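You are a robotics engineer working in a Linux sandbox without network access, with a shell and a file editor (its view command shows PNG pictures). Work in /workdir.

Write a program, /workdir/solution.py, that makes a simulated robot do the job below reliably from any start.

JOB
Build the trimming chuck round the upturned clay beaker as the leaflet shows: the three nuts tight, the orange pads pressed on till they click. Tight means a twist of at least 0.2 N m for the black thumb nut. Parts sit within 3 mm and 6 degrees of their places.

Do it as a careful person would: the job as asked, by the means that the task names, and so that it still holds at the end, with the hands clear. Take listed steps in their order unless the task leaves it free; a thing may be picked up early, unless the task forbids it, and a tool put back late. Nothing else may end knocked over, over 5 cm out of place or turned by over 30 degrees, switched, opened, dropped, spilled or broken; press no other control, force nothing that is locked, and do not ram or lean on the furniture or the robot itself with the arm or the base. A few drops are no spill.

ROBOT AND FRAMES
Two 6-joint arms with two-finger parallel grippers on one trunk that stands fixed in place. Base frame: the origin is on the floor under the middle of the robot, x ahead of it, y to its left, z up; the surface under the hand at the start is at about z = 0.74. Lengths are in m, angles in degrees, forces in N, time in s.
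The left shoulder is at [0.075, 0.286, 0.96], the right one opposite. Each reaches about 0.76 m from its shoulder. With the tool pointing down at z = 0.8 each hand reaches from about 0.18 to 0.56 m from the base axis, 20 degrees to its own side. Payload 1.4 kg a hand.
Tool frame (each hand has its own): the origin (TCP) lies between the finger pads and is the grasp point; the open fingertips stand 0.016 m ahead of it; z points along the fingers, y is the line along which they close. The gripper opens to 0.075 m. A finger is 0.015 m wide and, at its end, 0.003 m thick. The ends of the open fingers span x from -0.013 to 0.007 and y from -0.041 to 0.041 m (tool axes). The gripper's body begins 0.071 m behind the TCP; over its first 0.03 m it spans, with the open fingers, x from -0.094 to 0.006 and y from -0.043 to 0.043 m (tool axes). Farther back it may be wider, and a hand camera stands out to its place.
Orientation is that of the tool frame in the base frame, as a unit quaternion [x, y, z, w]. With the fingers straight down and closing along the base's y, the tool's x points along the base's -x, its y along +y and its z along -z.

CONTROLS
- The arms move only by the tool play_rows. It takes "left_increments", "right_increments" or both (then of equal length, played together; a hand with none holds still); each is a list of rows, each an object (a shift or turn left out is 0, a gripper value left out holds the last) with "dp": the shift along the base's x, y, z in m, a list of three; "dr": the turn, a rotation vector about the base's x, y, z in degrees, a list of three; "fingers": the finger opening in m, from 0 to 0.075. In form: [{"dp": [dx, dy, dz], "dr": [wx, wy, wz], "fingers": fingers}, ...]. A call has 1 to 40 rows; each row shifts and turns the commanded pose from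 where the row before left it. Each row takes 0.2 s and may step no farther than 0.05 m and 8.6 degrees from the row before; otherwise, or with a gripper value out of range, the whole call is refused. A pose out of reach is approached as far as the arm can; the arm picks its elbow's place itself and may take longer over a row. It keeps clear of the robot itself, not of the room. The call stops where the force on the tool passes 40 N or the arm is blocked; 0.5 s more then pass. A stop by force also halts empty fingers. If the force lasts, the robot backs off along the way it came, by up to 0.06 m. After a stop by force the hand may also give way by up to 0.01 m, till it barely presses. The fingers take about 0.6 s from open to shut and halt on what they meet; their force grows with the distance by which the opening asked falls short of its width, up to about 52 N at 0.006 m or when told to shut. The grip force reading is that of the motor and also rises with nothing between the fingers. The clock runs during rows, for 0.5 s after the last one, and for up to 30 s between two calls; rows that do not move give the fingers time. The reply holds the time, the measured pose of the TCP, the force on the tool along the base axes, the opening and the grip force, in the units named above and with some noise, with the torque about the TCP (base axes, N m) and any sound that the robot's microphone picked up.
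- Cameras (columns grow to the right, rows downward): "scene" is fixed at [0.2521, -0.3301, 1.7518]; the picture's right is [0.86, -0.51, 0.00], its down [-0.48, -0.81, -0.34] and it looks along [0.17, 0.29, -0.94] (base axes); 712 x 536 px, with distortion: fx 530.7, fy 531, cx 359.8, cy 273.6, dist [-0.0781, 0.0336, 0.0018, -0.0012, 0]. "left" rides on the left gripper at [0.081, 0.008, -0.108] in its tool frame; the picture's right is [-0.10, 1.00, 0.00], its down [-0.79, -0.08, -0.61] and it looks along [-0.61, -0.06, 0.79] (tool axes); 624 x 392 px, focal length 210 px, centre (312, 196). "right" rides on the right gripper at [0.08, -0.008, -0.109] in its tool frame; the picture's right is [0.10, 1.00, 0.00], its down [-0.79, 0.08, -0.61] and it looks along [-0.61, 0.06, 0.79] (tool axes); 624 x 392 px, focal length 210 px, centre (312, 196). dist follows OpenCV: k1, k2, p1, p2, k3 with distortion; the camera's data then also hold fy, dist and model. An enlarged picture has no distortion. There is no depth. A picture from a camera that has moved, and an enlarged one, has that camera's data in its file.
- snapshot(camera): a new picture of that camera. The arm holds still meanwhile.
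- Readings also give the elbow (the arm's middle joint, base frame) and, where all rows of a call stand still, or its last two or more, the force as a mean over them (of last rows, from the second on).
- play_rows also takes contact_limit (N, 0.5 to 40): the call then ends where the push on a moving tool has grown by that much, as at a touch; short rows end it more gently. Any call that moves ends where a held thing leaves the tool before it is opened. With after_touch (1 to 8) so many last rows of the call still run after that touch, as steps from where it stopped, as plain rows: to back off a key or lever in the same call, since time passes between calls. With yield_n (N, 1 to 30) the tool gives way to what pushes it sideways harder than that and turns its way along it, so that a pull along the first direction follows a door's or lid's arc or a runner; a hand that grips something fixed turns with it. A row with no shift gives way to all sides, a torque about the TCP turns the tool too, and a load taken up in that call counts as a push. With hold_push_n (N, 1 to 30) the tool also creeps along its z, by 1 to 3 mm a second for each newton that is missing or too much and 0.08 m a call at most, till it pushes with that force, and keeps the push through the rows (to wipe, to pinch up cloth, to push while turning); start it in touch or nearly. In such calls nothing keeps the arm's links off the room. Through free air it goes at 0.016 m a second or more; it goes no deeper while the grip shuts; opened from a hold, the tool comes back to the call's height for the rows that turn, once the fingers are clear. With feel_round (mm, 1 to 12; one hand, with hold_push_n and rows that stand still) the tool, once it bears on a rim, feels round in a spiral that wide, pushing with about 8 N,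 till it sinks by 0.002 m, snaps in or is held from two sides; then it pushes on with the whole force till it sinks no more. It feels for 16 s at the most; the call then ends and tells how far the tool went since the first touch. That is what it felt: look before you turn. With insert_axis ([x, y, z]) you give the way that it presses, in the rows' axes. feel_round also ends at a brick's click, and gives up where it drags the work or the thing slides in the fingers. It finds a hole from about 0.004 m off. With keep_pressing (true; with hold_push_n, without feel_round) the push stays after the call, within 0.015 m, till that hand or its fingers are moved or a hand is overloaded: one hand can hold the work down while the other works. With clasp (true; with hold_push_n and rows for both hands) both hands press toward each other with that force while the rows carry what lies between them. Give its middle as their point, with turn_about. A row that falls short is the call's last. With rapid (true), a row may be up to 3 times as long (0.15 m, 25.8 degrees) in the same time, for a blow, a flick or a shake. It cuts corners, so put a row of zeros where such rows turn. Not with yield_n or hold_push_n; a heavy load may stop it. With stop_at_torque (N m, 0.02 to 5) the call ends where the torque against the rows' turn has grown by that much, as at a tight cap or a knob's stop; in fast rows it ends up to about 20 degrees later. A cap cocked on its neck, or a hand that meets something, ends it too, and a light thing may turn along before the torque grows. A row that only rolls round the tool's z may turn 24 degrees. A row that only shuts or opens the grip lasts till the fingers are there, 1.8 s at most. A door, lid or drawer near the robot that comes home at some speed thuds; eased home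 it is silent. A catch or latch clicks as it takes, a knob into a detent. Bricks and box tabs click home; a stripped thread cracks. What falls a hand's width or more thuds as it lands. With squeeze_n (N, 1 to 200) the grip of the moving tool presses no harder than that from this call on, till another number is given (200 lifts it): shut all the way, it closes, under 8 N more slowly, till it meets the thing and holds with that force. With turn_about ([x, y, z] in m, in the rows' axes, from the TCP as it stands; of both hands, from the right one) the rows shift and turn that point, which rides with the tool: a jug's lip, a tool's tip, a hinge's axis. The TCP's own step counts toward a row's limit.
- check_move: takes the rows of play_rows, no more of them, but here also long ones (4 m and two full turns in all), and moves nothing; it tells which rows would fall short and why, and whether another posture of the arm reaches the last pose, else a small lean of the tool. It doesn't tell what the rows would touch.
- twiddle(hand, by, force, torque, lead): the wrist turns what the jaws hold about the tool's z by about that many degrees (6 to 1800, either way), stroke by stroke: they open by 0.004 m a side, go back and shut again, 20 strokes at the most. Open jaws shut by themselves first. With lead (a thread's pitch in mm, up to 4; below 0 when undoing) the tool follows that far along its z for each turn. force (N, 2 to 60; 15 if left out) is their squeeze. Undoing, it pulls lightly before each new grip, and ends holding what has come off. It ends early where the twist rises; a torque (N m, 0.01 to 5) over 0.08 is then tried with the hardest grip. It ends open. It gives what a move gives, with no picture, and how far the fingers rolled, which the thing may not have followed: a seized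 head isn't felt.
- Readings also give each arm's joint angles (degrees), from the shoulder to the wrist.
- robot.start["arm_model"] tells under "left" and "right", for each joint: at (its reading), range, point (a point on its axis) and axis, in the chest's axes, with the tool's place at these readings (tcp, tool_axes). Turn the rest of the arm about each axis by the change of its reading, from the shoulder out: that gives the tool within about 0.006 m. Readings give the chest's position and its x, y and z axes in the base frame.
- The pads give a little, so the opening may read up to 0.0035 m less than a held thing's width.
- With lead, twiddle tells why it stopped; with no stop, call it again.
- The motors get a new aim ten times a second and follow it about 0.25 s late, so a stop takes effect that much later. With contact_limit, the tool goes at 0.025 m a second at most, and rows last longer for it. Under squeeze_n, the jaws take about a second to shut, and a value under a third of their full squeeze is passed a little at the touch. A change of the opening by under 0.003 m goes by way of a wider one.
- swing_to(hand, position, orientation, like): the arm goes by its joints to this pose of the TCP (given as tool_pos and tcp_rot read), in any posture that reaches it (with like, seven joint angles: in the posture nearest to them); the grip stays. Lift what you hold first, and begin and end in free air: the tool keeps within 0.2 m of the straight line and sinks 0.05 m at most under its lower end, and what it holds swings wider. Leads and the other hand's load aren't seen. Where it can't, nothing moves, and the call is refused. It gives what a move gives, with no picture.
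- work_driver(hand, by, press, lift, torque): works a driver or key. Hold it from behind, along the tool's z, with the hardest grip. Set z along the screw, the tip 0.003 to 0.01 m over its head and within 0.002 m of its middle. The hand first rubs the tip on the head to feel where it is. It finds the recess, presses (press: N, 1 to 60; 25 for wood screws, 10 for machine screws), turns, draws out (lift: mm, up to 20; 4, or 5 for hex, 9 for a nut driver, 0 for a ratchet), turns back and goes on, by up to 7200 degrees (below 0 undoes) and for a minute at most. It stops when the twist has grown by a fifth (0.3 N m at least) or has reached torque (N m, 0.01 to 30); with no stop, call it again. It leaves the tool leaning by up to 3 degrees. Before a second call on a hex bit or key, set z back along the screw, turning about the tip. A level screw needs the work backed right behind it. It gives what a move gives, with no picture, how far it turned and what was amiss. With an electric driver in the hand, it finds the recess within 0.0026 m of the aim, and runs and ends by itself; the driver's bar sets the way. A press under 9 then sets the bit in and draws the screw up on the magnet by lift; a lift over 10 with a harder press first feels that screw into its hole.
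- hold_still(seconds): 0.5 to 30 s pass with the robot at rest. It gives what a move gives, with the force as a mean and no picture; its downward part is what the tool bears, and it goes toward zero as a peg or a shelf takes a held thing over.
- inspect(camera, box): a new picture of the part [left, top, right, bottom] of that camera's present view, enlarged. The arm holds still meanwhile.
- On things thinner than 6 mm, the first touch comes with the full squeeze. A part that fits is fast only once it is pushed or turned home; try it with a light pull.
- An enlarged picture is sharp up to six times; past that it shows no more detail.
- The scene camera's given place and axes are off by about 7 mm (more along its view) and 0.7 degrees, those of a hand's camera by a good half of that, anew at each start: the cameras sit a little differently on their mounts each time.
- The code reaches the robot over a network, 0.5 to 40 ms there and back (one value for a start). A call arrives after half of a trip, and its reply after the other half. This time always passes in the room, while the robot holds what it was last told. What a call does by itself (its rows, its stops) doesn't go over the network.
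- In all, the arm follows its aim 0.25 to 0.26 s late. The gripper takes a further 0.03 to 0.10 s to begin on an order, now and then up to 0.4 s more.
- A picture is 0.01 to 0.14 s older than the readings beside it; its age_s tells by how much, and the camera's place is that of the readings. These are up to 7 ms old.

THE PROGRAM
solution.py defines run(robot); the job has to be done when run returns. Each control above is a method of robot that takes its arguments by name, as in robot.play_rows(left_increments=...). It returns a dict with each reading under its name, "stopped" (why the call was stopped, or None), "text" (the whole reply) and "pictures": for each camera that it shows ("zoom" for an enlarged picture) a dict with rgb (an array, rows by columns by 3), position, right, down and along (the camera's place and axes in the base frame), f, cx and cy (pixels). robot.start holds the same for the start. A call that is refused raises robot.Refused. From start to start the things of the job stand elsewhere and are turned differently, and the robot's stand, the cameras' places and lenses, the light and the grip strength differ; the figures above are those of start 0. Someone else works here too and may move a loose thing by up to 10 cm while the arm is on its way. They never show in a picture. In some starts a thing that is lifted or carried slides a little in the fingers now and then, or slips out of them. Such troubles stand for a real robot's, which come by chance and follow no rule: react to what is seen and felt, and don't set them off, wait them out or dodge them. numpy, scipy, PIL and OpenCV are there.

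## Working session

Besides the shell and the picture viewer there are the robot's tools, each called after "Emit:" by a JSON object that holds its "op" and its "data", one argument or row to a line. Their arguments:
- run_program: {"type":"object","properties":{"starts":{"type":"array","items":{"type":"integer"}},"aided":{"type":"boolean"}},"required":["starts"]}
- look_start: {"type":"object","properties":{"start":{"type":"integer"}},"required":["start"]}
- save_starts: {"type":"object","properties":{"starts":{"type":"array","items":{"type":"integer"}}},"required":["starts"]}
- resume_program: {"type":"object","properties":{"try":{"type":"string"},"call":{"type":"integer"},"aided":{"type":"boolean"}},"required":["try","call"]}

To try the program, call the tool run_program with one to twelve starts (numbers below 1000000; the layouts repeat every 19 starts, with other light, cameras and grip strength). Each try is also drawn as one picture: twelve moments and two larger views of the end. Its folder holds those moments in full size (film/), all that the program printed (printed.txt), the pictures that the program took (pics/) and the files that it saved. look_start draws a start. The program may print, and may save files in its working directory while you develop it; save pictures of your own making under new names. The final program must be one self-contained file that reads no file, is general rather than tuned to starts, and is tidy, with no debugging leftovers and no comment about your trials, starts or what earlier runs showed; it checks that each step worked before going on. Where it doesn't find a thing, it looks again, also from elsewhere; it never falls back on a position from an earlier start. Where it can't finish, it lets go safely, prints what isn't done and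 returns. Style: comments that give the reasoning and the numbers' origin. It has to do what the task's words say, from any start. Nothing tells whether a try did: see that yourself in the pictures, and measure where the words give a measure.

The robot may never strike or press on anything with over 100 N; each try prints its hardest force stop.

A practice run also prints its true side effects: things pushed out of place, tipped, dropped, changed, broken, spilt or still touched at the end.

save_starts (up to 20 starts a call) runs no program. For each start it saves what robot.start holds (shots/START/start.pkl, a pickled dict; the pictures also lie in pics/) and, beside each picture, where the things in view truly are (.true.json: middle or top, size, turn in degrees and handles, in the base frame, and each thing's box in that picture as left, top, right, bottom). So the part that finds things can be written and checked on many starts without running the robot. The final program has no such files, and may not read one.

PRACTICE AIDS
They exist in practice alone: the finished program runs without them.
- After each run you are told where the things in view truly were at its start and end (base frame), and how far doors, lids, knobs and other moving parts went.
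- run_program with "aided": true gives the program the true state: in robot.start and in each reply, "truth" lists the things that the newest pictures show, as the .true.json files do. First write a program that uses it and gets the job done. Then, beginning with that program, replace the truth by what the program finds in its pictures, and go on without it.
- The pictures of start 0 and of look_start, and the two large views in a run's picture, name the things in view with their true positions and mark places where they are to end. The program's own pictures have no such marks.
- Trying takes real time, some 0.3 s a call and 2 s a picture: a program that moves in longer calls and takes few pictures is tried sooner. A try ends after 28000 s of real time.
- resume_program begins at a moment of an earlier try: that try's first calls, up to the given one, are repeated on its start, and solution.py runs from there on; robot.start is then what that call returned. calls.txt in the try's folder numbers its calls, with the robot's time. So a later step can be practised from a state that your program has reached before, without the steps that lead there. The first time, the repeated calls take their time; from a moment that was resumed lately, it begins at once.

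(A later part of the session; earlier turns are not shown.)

```bash
cd /workdir; ls; wc -l src/*
```

```text
dev
pics
runs
shots
solution.py
src
start0
tmp
   218 src/10_geom.py
   217 src/20_fit.py
   221 src/30_parts.py
   242 src/40_arm.py
   254 src/50_room.py
   180 src/60_eyes.py
   273 src/65_survey.py
   634 src/70_moves.py
   416 src/80_job.py
  2655 total
```

```bash
cd /workdir; cat src/40_arm.py
```

```text
# ---------------------------------------------------------------- the arms

class Trouble(Exception):
    """A step did not work out; the text says how."""


class Linkage:
    """Closed-form kinematics of one arm, from the lengths in the robot's own arm model."""

    def __init__(self, model, chest):
        used = [0, 1, 3, 4, 5, 6]   # the model's third joint does not exist on this arm
        points = np.array(model["point"])[used] + chest
        axes = unit(np.array(model["axis"])[used])
        self.limits = np.array(model["range"])[used] * DEG
        self.base = points[0] * [1, 1, 0]
        out = unit((points[3] - self.base) * [1, 1, 0])
        tool = frame(np.array(model["tcp"]) + chest, np.array(model["tool_axes"]).T)
        wrist = points[4] + axes[4] * ((points[5] - points[4]) @ axes[4])
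        self.wrist = carry(inverse(tool), wrist)
        self.shoulder = np.array([(points[1] - self.base) @ out, points[1][2]])
        self.links = norm(np.diff([*points[1:4], wrist], axis=0))
        # The readings of the model's own pose fix the zero and the sense of every joint.
        across = np.cross(UP, out)
        self.sense = np.sign([axes[0] @ UP, *(axes[1:4] @ across), axes[4] @ out,
                              axes[5] @ tool[:3, 2]])
        self.zero = 0.0
        self.zero = np.array(model["at"])[used] * DEG - self.solve(tool)[0]

    def solve(self, poses):
        """Joint angles for tool poses, with the joints' points and axes and the spare reach."""
        z, y = poses[..., :3, 2], poses[..., :3, 1]
        wrist = poses[..., :3, :3] @ self.wrist + poses[..., :3, 3]
        out = unit((wrist - self.base) * [1, 1, 0])
        across = np.cross(UP, out)

        def dot(a, b):
            return (a * b).sum(-1)

        def in_plane(angle):
            return np.sin(angle)[..., None] * out + np.cos(angle)[..., None] * UP

        last = unit(z - dot(z, across)[..., None] * across)
        shoulder = self.base + self.shoulder[0] * out + self.shoulder[1] * UP
        fourth = wrist - self.links[2] * last
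        line = fourth - shoulder
        upper, fore, span = self.links[0], self.links[1], norm(line)
        bend = np.arccos(np.clip((span ** 2 - upper ** 2 - fore ** 2) / (2 * upper * fore), -1, 1))
        lift = (np.arctan2(dot(line, out), line[..., 2])
                - np.arctan2(fore * np.sin(bend), upper + fore * np.cos(bend)))
        dip = np.pi - np.arctan2(dot(last, out), -last[..., 2])
        swivel = np.cross(last, across)
        side = np.cross(swivel, z)
        angles = np.stack([np.arctan2(out[..., 1], out[..., 0]), lift, bend, dip - lift - bend,
                           np.arcsin(dot(z, across)),
                           np.arctan2(dot(np.cross(side, y), z), dot(side, y))], -1)
        points = [self.base + 0 * out, shoulder, shoulder + upper * in_plane(lift), fourth, wrist, wrist]
        axes = [UP + 0 * out, across, across, across, swivel, z]
        return (angles * self.sense + self.zero, np.stack(points, -2), np.stack(axes, -2),
                upper + fore - span)

    def turned(self, pose, change):
        """Where the tool gets to from a pose when the joints turn by that much."""
        _, points, axes, _ = self.solve(pose)
        for point, turn in zip(points[::-1], (axes * (change * self.sense)[:, None])[::-1]):
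            pose = frame(point, rot(turn)) @ frame(-point) @ pose
        return pose

    def limb(self, poses):
        """The arm's middle line, from the shoulder to the motor that stands out from the wrist."""
        _, points, axes, _ = self.solve(poses)
        return np.concatenate([points[..., 1:5, :], points[..., 4:5, :] + 0.075 * axes[..., 4:5, :]], -2)

    def room(self, poses):
        """How far inside the workspace poses lie (m); a degree of a joint counts as 2 mm."""
        angles, _, _, spare = self.solve(poses)
        inside = np.minimum(angles - self.limits[:, 0], self.limits[:, 1] - angles)
        inside[..., 2] = self.limits[2, 1] - angles[..., 2]    # a straight elbow is in spare
        return np.minimum(spare, inside.min(-1) / DEG * 2 * MM)


class Arm:
    """One arm: its commands, and a Kalman filter on where its tool truly is.

    The tool's true pose differs from the reading by a shift and turn of the whole arm, an
    offset in each joint, sag in the three pitch joints, and a rest that changes with posture.
    """

    REST = doubt(1.2, 0.35)
    # Sized by the stated errors: a centimetre for the whole, degrees in the wrist.
    UNKNOWN = block_diag(doubt((12, 12, 4), (0.3, 0.3, 0.7)),
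                         np.diag((np.array([0.7, 0.7, 1, 2, 2, 2, 1.5, 2, 6]) * DEG) ** 2), REST)

    def __init__(self, robot, side):
        self.robot, self.side = robot, side
        start = robot.start
        self.linkage = Linkage(start["arm_model"][side], np.array(start["chest position"]))
        self.error, self.covariance = np.zeros(21), self.UNKNOWN.copy()
        self.angles = None
        self.take(start)
        self.command = self.reading
        self.given_mount = inverse(self.reading) @ Picture(start["pictures"][side]).given
        self.mount = self.given_mount
        self.held = self.grip = self.grip_spread = None
        self.heard_click = self.calibrated = False

    def take(self, reply):
        side = self.side
        self.opening = reply[side + "_gripper_width"]
        self.force = np.array(reply[side + "_ft_force"])  # DEV
        self.torque = np.array(reply[side + "_ft_torque"])
        self.note(frame(reply[side + "_tool_pos"],
                        Rotation.from_quat(reply[side + "_tcp_rot"]).as_matrix()))

    def note(self, reading):
        """Take in a new reading; the more the joints moved, the less the old rest says."""
        angles = self.linkage.solve(reading)[0]
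        if self.angles is not None:
            kept = np.r_[np.ones(15), np.full(6, np.exp(-norm(angles - self.angles) / (25 * DEG)))]
            self.error *= kept
            self.covariance *= np.outer(kept, kept)
            self.covariance[15:, 15:] += self.REST * (1 - kept[-1] ** 2)
        self.reading, self.angles = reading, angles

    def effect(self, reading):
        """How each entry of the error nudges the tool at that reading (or those readings)."""
        angles, points, axes, _ = self.linkage.solve(reading)
        tip = reading[..., None, :3, 3]
        joints = np.concatenate([np.cross(axes, tip - points), axes], -1)
        whole = np.eye(6) + np.zeros_like(joints)
        whole[..., 3:, :3] = np.cross(np.eye(3), tip - points[..., 1:2, :])
        weight = (points[..., 4:5, :] + tip) / 2
        levers = (np.cross(UP, weight - points[..., 1:4, :]) * axes[..., 1:2, :]).sum(-1)
        kept = np.exp(-norm(angles - self.angles) / (25 * DEG))[..., None, None]
        rows = [whole, joints, joints[..., 1:4, :] * levers[..., None], kept * np.eye(6)]
        return np.concatenate(rows, -2).swapaxes(-1, -2)

    @property
    def pose(self):
        return nudged(self.reading, self.effect(self.reading) @ self.error)

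    @property
    def spread(self):
        effect = self.effect(self.reading)
        return effect @ self.covariance @ effect.T

    def learn(self, tool):
        """Fold a fit of the tool's pose, begun from pose and spread, into the filter."""
        gain = self.covariance @ self.effect(self.reading).T @ np.linalg.inv(tool.doubt)
        self.error += gain @ gap(tool.local, tool.guess)
        self.covariance -= gain @ (tool.doubt - tool.spread) @ gain.T
        self.covariance[15:, 15:] += doubt(0.1, 0.03)   # readings are steady to 0.1 mm

    def as_read(self, pose):
        """The reading at which the tool will truly be at that pose."""
        reading = pose
        for _ in range(2):
            reading = nudged(pose, -self.effect(reading) @ self.error)
        return reading

    def roughly_as_read(self, poses):
        """The same for many poses at once, good enough to judge their reach."""
        poses = np.array(poses)
        step = self.effect(poses) @ self.error
        turn = Rotation.from_rotvec(-step[..., 3:].reshape(-1, 3)).as_matrix()
        poses[..., :3, 3] -= step[..., :3]
        poses[..., :3, :3] = turn.reshape(*poses.shape[:-2], 3, 3) @ poses[..., :3, :3]
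        return poses

    def room(self, poses):
        return self.linkage.room(self.roughly_as_read(poses))

    def solids(self, opening=None):
        return hand_solids(round((self.opening if opening is None else opening) / MM), self.side)

    def skin(self, opening=None):
        opening = self.opening if opening is None else opening
        return hand_skin(2 * round(opening / MM / 2), self.side)

    def bearing(self, place):
        """Direction and distance of a place from the arm's base."""
        way = np.asarray(place)[..., :2] - self.linkage.base[:2]
        return np.arctan2(way[..., 1], way[..., 0]), norm(way)

    def play(self, commands, fingers=None, **options):
        """Send command poses (as read), one a row; whether the arm went through them all."""
        rows, last = [], self.command
        for command in commands:
            step = gap(command, last)
            parts = int(max(norm(step[:3]) / 0.049, norm(step[3:]) / (8.5 * DEG))) + 1
            row = {"dp": (step[:3] / parts).tolist(), "dr": (step[3:] / DEG / parts).tolist()}
            if fingers is not None:
                row["fingers"] = float(np.clip(fingers, 0, WIDE_OPEN))
            rows += [row] * parts
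            last = command
        for first in range(0, len(rows), 40):
            reply = self.robot.play_rows(**{self.side + "_increments": rows[first:first + 40]},
                                         **options)
            self.take(reply)
            self.heard_click |= bool(re.search("heard.*(snap|click)", reply["text"]))
            for l in reply["text"].split("\n"):  # DEV
                if l and not l.startswith(("left_", "right_", "chest", "time_s", "truth")) and "joints allow" not in l and "snap" not in l and "torque" not in l and "stops so far" not in l: print("!! note", l[:200])  # DEV
            if reply["stopped"] or "out of reach" in reply["text"]:
                # The controller has dropped the rest and goes on from where the tool got to.
                self.command = self.reading
                return False
        self.command = last
        return True

    def reach_for(self, poses, fingers=None, **options):
        """Go through true poses; a last row of rest lets the arm catch up."""
        commands = [self.as_read(pose) for pose in poses]
        return self.play(commands + commands[-1:], fingers, **options)

    def follow(self, poses, fingers=None):
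        """The same through free air, where the reading also tells what is truly commanded.

        Part of the lag is friction, which turns with the motion, so only a share is believed;
        least in height, where the lag has to tell a touch.
        """
        if not self.reach_for(poses, fingers):
            raise Trouble(f"the {self.side} arm was stopped on its way")
        self.command = nudged(self.command, self.lag * [0.4, 0.4, 0.15, 0.4, 0.4, 0.4])

    def glide(self, pose, step=6 * MM, fingers=None):
        """A short straight move."""
        self.follow(between(self.pose, pose, step), fingers)

    @property
    def lag(self):
        return gap(self.reading, self.command)

    def set_fingers(self, opening, **options):
        self.play([self.command] * 2, opening, **options)


def between(start, end, step, turn=6 * DEG):
    """Poses along the straight way, the end included."""
    way = gap(end, start)
    count = int(max(norm(way[:3]) / step, norm(way[3:]) / turn)) + 1
    return [nudged(start, way * (i + 1) / count) for i in range(count)]
```

```bash
cd /workdir; cat src/50_room.py; cat src/65_survey.py
```

```text
# ---------------------------------------------------------------- keeping clear of things

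class Relief:
    """Heights of all that stands on the table, swollen sideways by a series of margins."""

    CELL = 2 * MM
    CORNER = np.array([-0.3, -0.9])     # the map covers what the two arms can reach
    CELLS = (650, 950)
    LAYERS = 14

    def __init__(self, ground, things):
        height = ground.copy()
        for thing in things:
            points = carry(thing.pose, part_skin(thing.kind, 1.5 * MM))
            np.maximum.at(height.ravel(), self.cells(points), points[:, 2])
        layers = [height]
        for i in range(1, self.LAYERS):     # crosses and squares in turn add up to an octagon
            shape = cv2.MORPH_CROSS if i % 2 else cv2.MORPH_RECT
            layers.append(cv2.dilate(layers[-1], cv2.getStructuringElement(shape, (3, 3))))
        self.layers = np.stack(layers).reshape(self.LAYERS, -1)

    @classmethod
    def cells(cls, points):
        index = ((points[..., :2] - cls.CORNER) / cls.CELL + 0.5).astype(int)
        return np.ravel_multi_index(np.moveaxis(index, -1, 0), cls.CELLS, mode="clip")

    @classmethod
    def places(cls):
        return np.moveaxis(np.indices(cls.CELLS), 0, -1) * cls.CELL + cls.CORNER

    @classmethod
    def bare(cls, arms):
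        """The table, the beam under the arms and their shoulders, with the controller's berth."""
        places = cls.places() - np.mean([arm.error[:2] for arm in arms], 0)
        beam = (places[..., 0] < 0.16) & (np.abs(places[..., 1]) < 0.447)
        shoulders = np.min([arm.bearing(places)[1] for arm in arms], 0) < 0.07
        return np.select([shoulders, beam], [1.0, 0.9], TABLE).astype(np.float32)

    def clearance(self, points):
        """Sideways room (m) of each set of points; below zero where they touch something."""
        cells, heights = self.cells(points), points[..., 2]
        sets, close = np.nonzero(self.layers[-1, cells] > heights)
        free = (self.layers[:, cells[sets, close]] <= heights[sets, close]).sum(0)
        layers = np.full(len(points), self.LAYERS)
        np.minimum.at(layers, sets, free)
        return (layers - 1) * self.CELL


def outline(arm, poses, opening=None, load=None):
    """Points on the hand, wrist, forearm and a held load, for each tool pose.

    They are lowered by what a tilt of two degrees can do, so that the margin under the
    gripper's body is wider than that under the fingertips.
    """
    poses = np.asarray(poses)
    local = arm.skin(opening)
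    if load is not None:
        local = np.r_[local, load]
    points = local @ poses[:, :3, :3].transpose(0, 2, 1) + poses[:, None, :3, 3]
    points[..., 2] -= 0.5 * MM + 0.035 * norm(local)
    across = arm.linkage.solve(poses)[2][:, 1, None] * 0.04     # half the width of the links
    spine = spread_along(arm.linkage.limb(poses)[:, 1:], 9) - 0.045 * UP
    return np.concatenate([points, spine, spine + across, spine - across], 1)


def spread_along(corners, count):
    """Points along each line that joins the corners, count to a piece."""
    shares = np.linspace(0, 1, count)[:, None]
    points = corners[:, :-1, None] * (1 - shares) + corners[:, 1:, None] * shares
    return points.reshape(len(corners), -1, 3)


def beads(arm, poses):
    """Centres of balls, some 5 cm in radius, that together hold the arm at each pose."""
    poses = np.asarray(poses)
    hand = np.r_[corners((-70, -10), (-25, 25), [-75]), [(-10, 0, -15), (-44, 0, -120), (70, 0, -120)]] * MM
    return np.concatenate([spread_along(arm.linkage.limb(poses), 6),
                           hand @ poses[:, :3, :3].transpose(0, 2, 1) + poses[:, None, :3, 3]], 1)


def berth(arm, poses, other, other_poses=()):
    """Room (m) between the arm at each pose and the other, where that is and is about to be."""
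    theirs = beads(other, [other.pose, *other_poses]).reshape(-1, 3)
    between_them = beads(arm, poses)[:, :, None] - theirs
    return norm(between_them).min((1, 2)) - 0.10


def pulled_in(arm, poses, spare=8 * MM):
    """The poses drawn toward the arm's base as far as needed to leave it some spare reach."""
    poses = np.array(poses)
    for _ in range(4):
        short = np.maximum(spare - arm.linkage.solve(arm.roughly_as_read(poses))[3], 0)
        poses[:, :2, 3] -= unit(poses[:, :2, 3] - arm.linkage.base[:2]) * short[:, None]
    return poses


def sweep(arm, start, end, step):
    """Poses from start to end, swinging level round the arm's base."""
    def polar(pose):
        bearing, radius = arm.bearing(pose[:3, 3])
        azimuth = azimuth_of(pose)
        lean = rot(-UP * azimuth) @ pose[:3, :3]
        return np.array([bearing, radius, pose[2, 3], bearing + wrap(azimuth - bearing)]), lean

    (first, lean), (last, final_lean) = polar(start), polar(end)
    change, turn = last - first, rotvec(final_lean @ lean.T)
    length = norm(change[:3] * [max(first[1], last[1]), 1, 1])
    count = int(max(length / step, np.hypot(change[3], norm(turn)) / (7.5 * DEG))) + 1
    poses = []
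    for share in np.arange(1, count + 1) / count:
        bearing, radius, height, azimuth = first + share * change
        position = arm.linkage.base + [radius * np.cos(bearing), radius * np.sin(bearing), height]
        poses.append(frame(position, rot(UP * azimuth) @ rot(turn * share) @ lean))
    return pulled_in(arm, poses)


def unwind(arm, start, end, step):
    """The same with each joint turning evenly, which is less level but keeps off the joints' stops."""
    first, last = arm.as_read(start), arm.as_read(end)
    change = arm.linkage.solve(last)[0] - arm.linkage.solve(first)[0]
    count = int(max(norm(change * [0.6, 0.5, 0.4, 0.2, 0.2, 0]) / step, norm(change) / (7.5 * DEG))) + 1
    readings = [arm.linkage.turned(first, change * (i + 1) / count) for i in range(count)]
    return [nudged(reading, arm.effect(reading) @ arm.error) for reading in readings]


def climb(arm, pose, clearance):
    """Poses that lead upward from a pose, swerving or leaning only where reach or room run out."""
    def ease(poses):
        return np.minimum(arm.room(poses), 8 * MM), np.minimum(clearance(poses), 12 * MM)

    moves = np.array(list(itertools.product((-1, 0, 1), (-1, 0, 1), (0, 1), (-1, 0, 1))))
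    worth = (3 * moves[:, 2] - 0.5 * norm(moves[:, [0, 1, 3]])) * MM - ~moves.any(1)
    (room,), (clear,) = ease([pose])
    for _ in range(40):
        options = [raised(pose, 15 * MM)]
        rooms, clears = ease(options)
        best = 0
        if rooms[0] < room or clears[0] < clear:
            options = [nudged(pose, np.r_[move[:3] * [7, 7, 12] * MM, pose[:3, 1] * move[3] * 3 * DEG])
                       for move in moves]
            rooms, clears = ease(options)
            allowed = (rooms >= min(room, 2 * MM)) & (clears >= min(clear, 4 * MM))
            best = np.where(allowed, worth + rooms + clears, -2).argmax()
        pose, room, clear = options[best], rooms[best], clears[best]
        yield pose


def route(arm, start, goal, relief, opening=None):
    """The lowest way up, across and down that keeps well clear of things, or None."""
    load = None if arm.held is None else carry(arm.grip, part_skin(arm.held.kind, 5 * MM))
    pace = 0.04 if load is None else 0.03

    def clearance(poses, under=0.0):
        return relief.clearance(outline(arm, poses, opening, load) - under * UP)

    legs = [start], [goal]
    climbs = [climb(arm, leg[0], clearance) for leg in legs]
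    for height in np.arange(min(start[2, 3], goal[2, 3]), 1.1, 15 * MM):
        for leg, onward in zip(legs, climbs):
            while leg[-1][2, 3] < height - 5 * MM and (pose := next(onward, None)) is not None:
                leg.append(pose)
        tops = [leg[-1] for leg in legs]
        swing = sweep if arm.room(sweep(arm, *tops, pace / 3)).min() >= 2 * MM else unwind
        across = swing(arm, *tops, pace / 3)
        # The arm trails its command and cuts corners, hence 15 mm under it and beside it.
        if clearance([tops[0], *across], 15 * MM).min() >= 15 * MM and arm.room(across).min() >= 2 * MM:
            return [*legs[0][1:], *swing(arm, *tops, pace), *legs[1][::-1]]
    return None


PITCHES = np.arange(-39, 67, 3) * DEG
TURN_STEP = 5 * DEG
AZIMUTHS = np.arange(72) * TURN_STEP


@functools.lru_cache(None)
def grip_table(kind, depth):
    """Tool poses on a part at the origin, for each pitch and azimuth."""
    return np.array([[grip_pose(kind, np.eye(4), azimuth, pitch, depth) for azimuth in AZIMUTHS]
                     for pitch in PITCHES])


def fallen_grips(kind, pose):
    """Each (pitch, azimuth, depth) at which only the pads meet a lying part; the tool in its frame."""
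    ahead = np.arctan2(pose[1, 2], pose[0, 2])
    hand, grips = hand_solids(round(GRIPS[kind][0] + 1.5), "left"), {}
    for pitch, azimuth, depth in itertools.product(PITCHES[::2], (ahead, ahead + np.pi),
                                                   [PLAIN, *LOW_GRIPS.get(kind, ())]):
        part = inverse(fallen_grip(kind, pose, azimuth, pitch, depth)) @ pose
        if all(solid.distance(carry(part, part_skin(kind, 1.5 * MM))).min() > 0 for solid in hand):
            grips[pitch, azimuth, depth] = inverse(part)
    return list(grips), np.reshape(list(grips.values()), (-1, 4, 4))


def awkwardness(arm, poses, relief, openings, rise=25 * MM, slack=0.0, view=True):
    """How awkward each tool pose is, to be reached from that far above (inf: impossible).

    A lean, a turned wrist, a stretched arm, a narrow gap and a blocked view each cost precision.
    """
    turn = wrap(azimuth_of(poses) - arm.bearing(poses[..., :3, 3])[0])
    pitch = np.arctan2(-poses[..., 2, 0], -poses[..., 2, 2])
    costs = np.abs(pitch - 12 * DEG) / (30 * DEG) + (turn / (70 * DEG)) ** 2
    possible = arm.linkage.room(poses) > -25 * MM
    near = poses[possible]
    if len(near):
        above = near.copy()
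        above[:, 2, 3] += rise
        room = np.minimum(arm.room(near), arm.room(above))
        extra = np.where(room < 2 * MM + slack, np.inf, 3 * np.exp(-np.abs(room) / (10 * MM)))
        reached = np.isfinite(extra)
        if reached.any():
            clear = np.min([relief.clearance(outline(arm, near[reached], o)) for o in openings], 0)
            extra[reached] += np.where(clear < MM + slack, np.inf, 6 * np.exp(-clear / (5 * MM)))
            sight = np.linspace(arm.mount[:3, 3], PAD_MIDDLE, 20)[:-3]
            sight = sight @ near[:, :3, :3].transpose(0, 2, 1) + near[:, None, :3, 3]
            extra += view * (relief.clearance(sight) < 8 * MM)
        costs[possible] += extra
    costs[~possible] = np.inf
    return costs


def grip_costs(arm, kind, place, relief, spare=7 * MM, lean=None, depth=PLAIN, **options):
    """The awkwardness of holding a part that stands (or leans) at place, for each pitch and azimuth."""
    openings = open_for(kind, spare), open_for(kind, 0)
    return awkwardness(arm, frame(place, lean) @ grip_table(kind, depth), relief, openings, **options)


class Carry:
    """The best way to take a part from one place to another, for each turn it may be given.

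    The pitch must be the same at both ends for the part to stay upright. Costs are
    tables by arm, pitch and azimuth; a round part may be turned by any amount.
    """

    def __init__(self, kind, here, there):
        turns = np.arange(len(AZIMUTHS))
        self.total = np.stack([here + np.roll(there, -turn, -1) for turn in turns])
        costs = self.total.min((1, 2, 3))
        self.turns = turns if kind == "slider" else np.full_like(turns, costs.argmin())
        self.costs = costs[self.turns]

    def choice(self, turn, arms):
        """The arm, the pitch, and the azimuths at the two ends."""
        turn = self.turns[turn]
        arm, pitch, azimuth = np.unravel_index(self.total[turn].argmin(), self.total.shape[1:])
        return arms[arm], PITCHES[pitch], AZIMUTHS[azimuth], AZIMUTHS[azimuth] + AZIMUTHS[turn]


def chained(first, second):
    """Costs of two carries in a row by total turn, and the first one's share of that turn."""
    table = np.stack([cost + np.roll(second, turn) for turn, cost in enumerate(first)])
    return table.min(0), table.argmin(0)


# ---------------------------------------------------------------- surveying the table

# What the kit holds, large things first, so that each is struck from the view before smaller
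# ones are sought.
KIT = {"plate": 1, "rack": 1, "rod": 3, "beaker": 1, "cone": 1, "slider": 3, "pad": 3,
       "spinner": 1, "nut": 3, "pin": 1}

# Colours as logarithms of their ratio to the table's, which cancels light and colour cast:
# ranges of brightness, of red over green and of green over blue. Steel has no colour of its own.
ANY, GREY = (-9, 9), (-0.16, 0.16)
TINTS = {
    "table": ((-0.8, 0.17), GREY, GREY), "plate": ((0.1, 9), GREY, GREY),
    "cone": ((0.1, 9), GREY, GREY), "nut": ((-9, -0.27), (-0.25, 0.25), (-0.3, 0.3)),
    "slider": (ANY, (-9, -0.15), (-9, -0.1)), "pad": (ANY, (0.45, 9), (0.1, 9)),
    "beaker": ((-9, 0), (0.35, 9), (0.2, 9)), "spinner": (ANY, (0.03, 0.5), (0.3, 9)),
    "rack": (ANY, (0.15, 0.75), (0.3, 9)), "steel": (ANY, (-0.3, 0.3), (-0.3, 0.3)),
}
# The turns worth trying, in degrees: up to the thing's symmetry, in steps its fit can bridge.
YAWS = {"plate": range(0, 120, 3), "rack": range(0, 180, 4), "slider": range(0, 360, 12)}
SURE = 0.65         # a fit this good is taken without looking further
TALLEST = 0.2       # things that are not of the kit are taken to be no higher than this


def attitudes(kind, roll=0):
    """The poses worth trying for a part that rests over the origin, rolled over by so many degrees."""
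    pose = resting(kind, rot([roll * DEG, 0, 0]))
    yaws = range(0, 360, 10) if roll else YAWS.get(kind, [0])
    return [upright(0, 0, 0, yaw * DEG) @ pose for yaw in yaws]


def box_mean(grid, width):
    cells = 2 * round(width / Relief.CELL / 2) + 1
    return cv2.blur(grid.astype(np.float32), (cells, cells))


class Overview:
    """All that one camera (a hand's, or else the scene's) sees of the table."""

    def __init__(self, eyes, arm=None):
        self.eyes, self.arm = eyes, arm
        self.name = arm.side if arm else "scene"
        self.size = np.array(eyes.lenses[self.name]["rgb"].shape[1::-1])
        # Doubled, a pixel is about a millimetre of table for either kind of camera.
        self.picture = eyes.enlarge(self.name, [0, 0, *self.size], scale=2)
        self.places = Relief.places()
        self.reachable = np.min([a.bearing(self.places)[1] for a in eyes.arms], 0) < 0.85
        self.reachable &= Relief.bare(eyes.arms) < TABLE + MM
        self.struck = np.zeros(self.picture.size[::-1], bool)
        self.measure_tints()
        for thing in eyes.things:
            self.strike(thing)

    def sample(self, image, heights):
        """The image as it falls on the map's cells at those heights; zero outside the view."""
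        points = np.dstack([self.places, np.broadcast_to(heights, Relief.CELLS)])
        pixels = self.picture.project(self.eyes.camera(self.arm), points)[0]
        return cv2.remap(image.astype(np.float32), pixels.astype(np.float32), None, cv2.INTER_NEAREST)

    def measure_tints(self):
        """Most of what the arms can reach is table; its colour is followed across the picture."""
        logs = np.log(cv2.GaussianBlur(self.picture.rgb, (0, 0), 1).astype(np.float32) + 8)
        self.tints = logs @ np.array([[1 / 3, 1, 0], [1 / 3, -1, 1], [1 / 3, 0, -1]], np.float32)
        x, y = np.moveaxis(self.places, -1, 0)
        middle = self.sample(self.tints, TABLE)[(x > 0.2) & (x < 0.65) & (np.abs(y) < 0.5)]
        self.tints -= np.median(middle[middle[:, 0] > np.log(9)], axis=0)
        plain = (np.abs(self.tints) < [0.2, 0.1, 0.1]).all(-1, keepdims=True)
        sums = np.dstack([self.tints * plain, plain]).astype(np.float32)
        sums = cv2.blur(cv2.blur(sums, (201, 201)), (201, 201))
        self.tints -= sums[..., :3] / (sums[..., 3:] + 0.1)

    def coloured(self, kind):
        low, high = np.array(TINTS[kind], np.float32).T
        return cv2.inRange(self.tints, low, high) > 0

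    def edgy(self):
        """Where nine enlarged pictures show sharp edges: all that gives thin steel away."""
        edgy = np.zeros_like(self.struck)
        for corner in itertools.product((0, 0.3, 0.6), repeat=2):
            tile = self.eyes.enlarge(self.name, [*self.size * corner, *self.size * np.add(corner, 0.4)])
            scale = self.picture.f / tile.f
            warp = np.c_[scale * np.eye(2), self.picture.centre - scale * tile.centre]
            edges = np.pad(norm(tile.grain)[8:-8, 8:-8], 8)
            edgy |= cv2.warpAffine(edges, warp, self.picture.size) > 0.6
        return edgy

    def silhouette(self, kind, pose, margin=0.0):
        """The pixels that a part would cover, and those within a margin of it."""
        covered = np.zeros_like(self.struck, np.uint8)
        for solid in SHAPES[kind].solids:
            pixels, depth = self.picture.project(self.eyes.camera(self.arm), carry(pose, solid.points))
            if depth.min() > 0.05:
                hull = cv2.convexHull(pixels.round().astype(np.int32))
                cv2.fillConvexPoly(covered, hull, 1)
                cv2.polylines(covered, [hull], True, 1, int(2 * margin * self.picture.f / depth.min()) + 1)
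        return covered > 0

    def strike(self, thing):
        """Mark the pixels that a known thing accounts for."""
        self.struck |= self.silhouette(thing.kind, thing.pose, 4 * MM)

    def likeness(self, kind, pose):
        """How well a pose suits the colours: the kind's own within it, the table's around it."""
        within, rim, beyond = (self.silhouette(kind, pose, margin * MM) for margin in (0, 4, 9))
        own = self.coloured(kind if kind in TINTS else "steel")
        if not within.any():
            return 0.0
        if kind != "plate" and carry(pose, part_skin(kind, 5 * MM))[:, 2].min() > TABLE + 3 * MM:
            # On a support it is seen against that, mirrors that if steel, and may be half hidden.
            return min(own[within].mean() / 0.4, 1) if kind in TINTS else 1.0
        plain = (self.coloured("table") | self.struck)[beyond & ~rim]
        return min((own & ~self.struck)[within].mean() / 0.75, 1) * min(plain.mean() / 0.9, 1) ** 2

    def spots(self, kind, height, size):
        """Places (at that height) of patches of a kind's colour and size on the open table."""
        def around(grid):
            near, far = span + 16 * MM, span + 50 * MM
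            band = box_mean(grid, far) * far ** 2 - box_mean(grid, near) * near ** 2
            return band / (far ** 2 - near ** 2)

        span = size.max()
        own = self.sample((self.coloured(kind) if kind in TINTS else self.edgy) & ~self.struck, height)
        plain = around(self.sample(self.coloured("table") | self.struck, height))
        patch = (box_mean(box_mean(own, span), span / 2) - around(own)) * span / size.min()
        peaks = (patch > 0.2) & (patch == ndimage.maximum_filter(patch, int(span / Relief.CELL) + 3))
        score = np.where(peaks & (plain > 0.35) & self.reachable, patch * plain ** 2, 0)
        spots = []
        while score.max() > 0 and len(spots) < 2 * KIT[kind] + 8:
            place = self.places.reshape(-1, 2)[score.argmax()]
            spots.append(np.r_[place, height])
            score[norm(self.places - place) < span / 2] = 0
        return spots

    def fits(self, picture, kind, poses, slack):
        """Try poses of a part, each up to slack off, on a close-up; the best three and how they fit."""
        shape, camera = SHAPES[kind], Unknown(self.eyes.camera(self.arm))
        middle = carry(poses[0], shape.middle)
        blockers = [(t.shape.solids, t.pose, 0.3 * MM) for t in self.eyes.things
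                    if norm(t.middle - middle) < t.shape.reach + shape.reach + 0.03]
        pixel, depth = picture.project(camera.pose, middle)
        trials = []
        for pose in poses:
            trial = Sighting(picture, camera, shape, Unknown(pose), lambda: blockers)
            shift, score = best_shift(trial, int(slack * picture.f / depth))
            pose = shifted(pose, picture.ground(camera.pose, pixel + shift, middle[2]) - middle)
            trial.thing = Unknown(pose, STANDING)
            trials.append((score, trial))
        for _, trial in sorted(trials, key=by_score, reverse=True)[:3]:
            if trial.count >= 8:
                adjust([trial], (4, 2, 1))
                yield trial.share * min(best_shift(trial, 1)[1] / 0.5, 1), trial.thing.pose

    def examine(self, kind, poses, slack):
        """Which of some poses suits both the edges in a close-up and the colours best, and how well."""
        shape = SHAPES[kind]
        picture = self.eyes.shoot(self.arm, carry(poses[0], shape.middle), shape.reach + slack)
        fits = self.fits(picture, kind, poses, slack)
        return max(((edges * self.likeness(kind, pose), pose) for edges, pose in fits),
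                   key=by_score, default=(0, None))

    def trials(self, kind, hints):
        """Close-up fits of a kind at each place where one may stand, the likeliest first."""
        shape, poses = SHAPES[kind], attitudes(kind)
        size = np.ptp(shape.bounds, axis=0)[:2]
        slack = 12 * MM + 0.1 * size.max()
        yield from (self.examine(kind, [pose], slack) for pose in hints)
        if kind == "rod":
            for rack in [thing for thing in self.eyes.things if thing.kind == "rack"]:
                yield from (self.examine(kind, [rack.pose @ hole], 4 * MM) for hole in RACK_HOLES)
            return
        level = PLATE_FACE if kind == "plate" else TABLE
        poses = [raised(pose, level + shape.bounds[0][2]) for pose in poses]
        for spot in self.spots(kind, carry(poses[0], shape.middle)[2], size):
            quality, pose = self.examine(kind, [shifted(p, spot * [1, 1, 0]) for p in poses], slack)
            if quality > FOUND and norm(carry(pose, shape.middle) - spot) > slack / 2:
                quality, pose = self.examine(kind, [pose], slack)   # it may lie farther off still
            yield quality, pose

    def find(self, kind, least, hints):
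        """Add to the known things what is missing of a kind and fits at least that well.

        Fits that fall short of that are added to the hints, for other views to try.
        """
        def same(a, b):
            return norm((a.middle - b.middle)[:2]) < 20 * MM

        known = [thing for thing in self.eyes.things if thing.kind == kind]
        missing, fits = KIT[kind] - len(known), []
        for count, (quality, pose) in enumerate(self.trials(kind, list(hints)) if missing else ()):
            thing = Thing(kind, pose, STANDING)
            if quality > FOUND and not any(same(thing, other) for other in known):
                # A plain bit of steel fits many things.
                quality *= self.eyes.trust(thing) * (0.82 if kind == "pin" else 1)
                fits = [fit for fit in fits if not same(thing, fit[1]) or fit[0] > quality]
                if not any(same(thing, fit[1]) for fit in fits):
                    fits.append((quality, thing))
            tried = count + 1 >= len(hints) + len(RACK_HOLES) * (kind == "rod")
            if tried and sum(quality > SURE for quality, _ in fits) >= missing:
                break
        fits.sort(key=by_score, reverse=True)
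        self.log = [(round(q, 2), t.middle[:2].round(3), t.fallen, q > least) for q, t in fits]  # DEV
        for quality, thing in fits[:missing]:
            if quality > least:
                self.eyes.things.append(thing)
                self.strike(thing)
            elif all(apart(thing.pose, pose) > 8 * MM for pose in hints):
                hints.append(thing.pose)

    def novelties(self, kind):
        """Pixels amid patches of a kind's colour that were not there at first and are no known part."""
        picture, camera = self.picture, self.eyes.camera(self.arm)
        change = np.min([cv2.GaussianBlur(norm(picture.tone - tone), (0, 0), 2)
                         for tone in self.eyes.laid_out], 0)
        new = (change > 2 * np.median(change) + 4) & self.coloured(kind if kind in TINTS else "steel")
        if kind not in TINTS:   # the table where a part used to stand is new and grey, too
            new &= ndimage.maximum_filter(norm(picture.grain), 9) > 0.5
        for thing in self.eyes.things:
            if thing.kind in GRIPS:
                new &= ~self.silhouette(thing.kind, thing.pose, 3 * MM)
        size = SHAPES[kind].reach / MM
        new = cv2.GaussianBlur(new.astype(np.float32), (0, 0), size / 3)
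        rows, columns = np.nonzero((new > 0.06) & (new == ndimage.maximum_filter(new, int(size))))
        pixels = np.c_[columns, rows][np.argsort(-new[rows, columns])]
        places = picture.ground(camera, pixels, TABLE)
        self.new = new  # DEV
        return pixels[self.reachable.ravel()[Relief.cells(places)] & self.eyes.in_view(places, 0.0)][:8]

    def leads(self, kind):
        """For each novelty: how well a part fits it at best, a close-up, and its likeliest poses there."""
        shape, camera, slack = SHAPES[kind], self.eyes.camera(self.arm), 8 * MM + SHAPES[kind].reach / 2
        for pixel in self.novelties(kind):
            def on_ray(height):
                return self.picture.ground(camera, pixel, height)

            levels = [TABLE]
            for thing in self.eyes.things:      # it may have landed on top of something
                top = thing.place[2] + (0 if thing.kind == "plate" else thing.shape.height)
                point = carry(inverse(thing.pose), on_ray(top))
                if not thing.fallen and min(solid.distance(point) for solid in thing.shape.solids) < 8 * MM:
                    levels.append(top)
            picture, fits = self.eyes.shoot(self.arm, on_ray(TABLE), shape.reach + slack), []
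            for level, roll in itertools.product(levels, (0, *TOPPLED.get(kind, ()))):
                poses = attitudes(kind, roll)
                place = on_ray(level + carry(poses[0], shape.middle)[2])
                poses = [shifted(pose, [*place[:2], level]) for pose in poses]
                fits += sorted(self.fits(picture, kind, poses, slack), key=by_score, reverse=True)[:2]
            fits.sort(key=by_score, reverse=True)
            print("   lead", kind, on_ray(TABLE), [(round(float(q), 2), round(tilt(p) / DEG), round((p[2, 3] - TABLE) / MM)) for q, p in fits[:6]])  # DEV
            if fits:
                yield fits[0][0], picture, [pose for _, pose in fits[:12]]

    def clutter(self):
        """How high unknown things can be in each cell, going by where the table shows.

        A thing that stands in a cell hides the table behind every point of its height.
        """
        # A black thing's lit top is no darker than a shadow, but lies close to its dark parts.
        known = ndimage.binary_dilation(self.struck, iterations=6)
        black = ndimage.binary_opening((self.tints[..., 0] < -0.9) & ~known, iterations=3)
        dim = ndimage.binary_dilation(black, iterations=25) & (self.tints[..., 0] < -0.25)
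        covered = (dim | ~self.coloured("table")) & ~known
        covered = cv2.morphologyEx(covered.astype(np.uint8), cv2.MORPH_OPEN, np.ones((5, 5)))
        # Small grey islands are drawings on a leaflet rather than table.
        _, patches, stats, _ = cv2.connectedComponentsWithStats(1 - covered)
        free = (covered == 0) & (stats[patches, cv2.CC_STAT_AREA] > 150 ** 2)
        possible = np.ones(Relief.CELLS, bool)
        heights = np.full(Relief.CELLS, TABLE, np.float32)
        for height in np.arange(0, TALLEST, 10 * MM) + TABLE:
            possible &= self.sample(free, height) == 0
            heights[possible] = height + 10 * MM
        return heights
```

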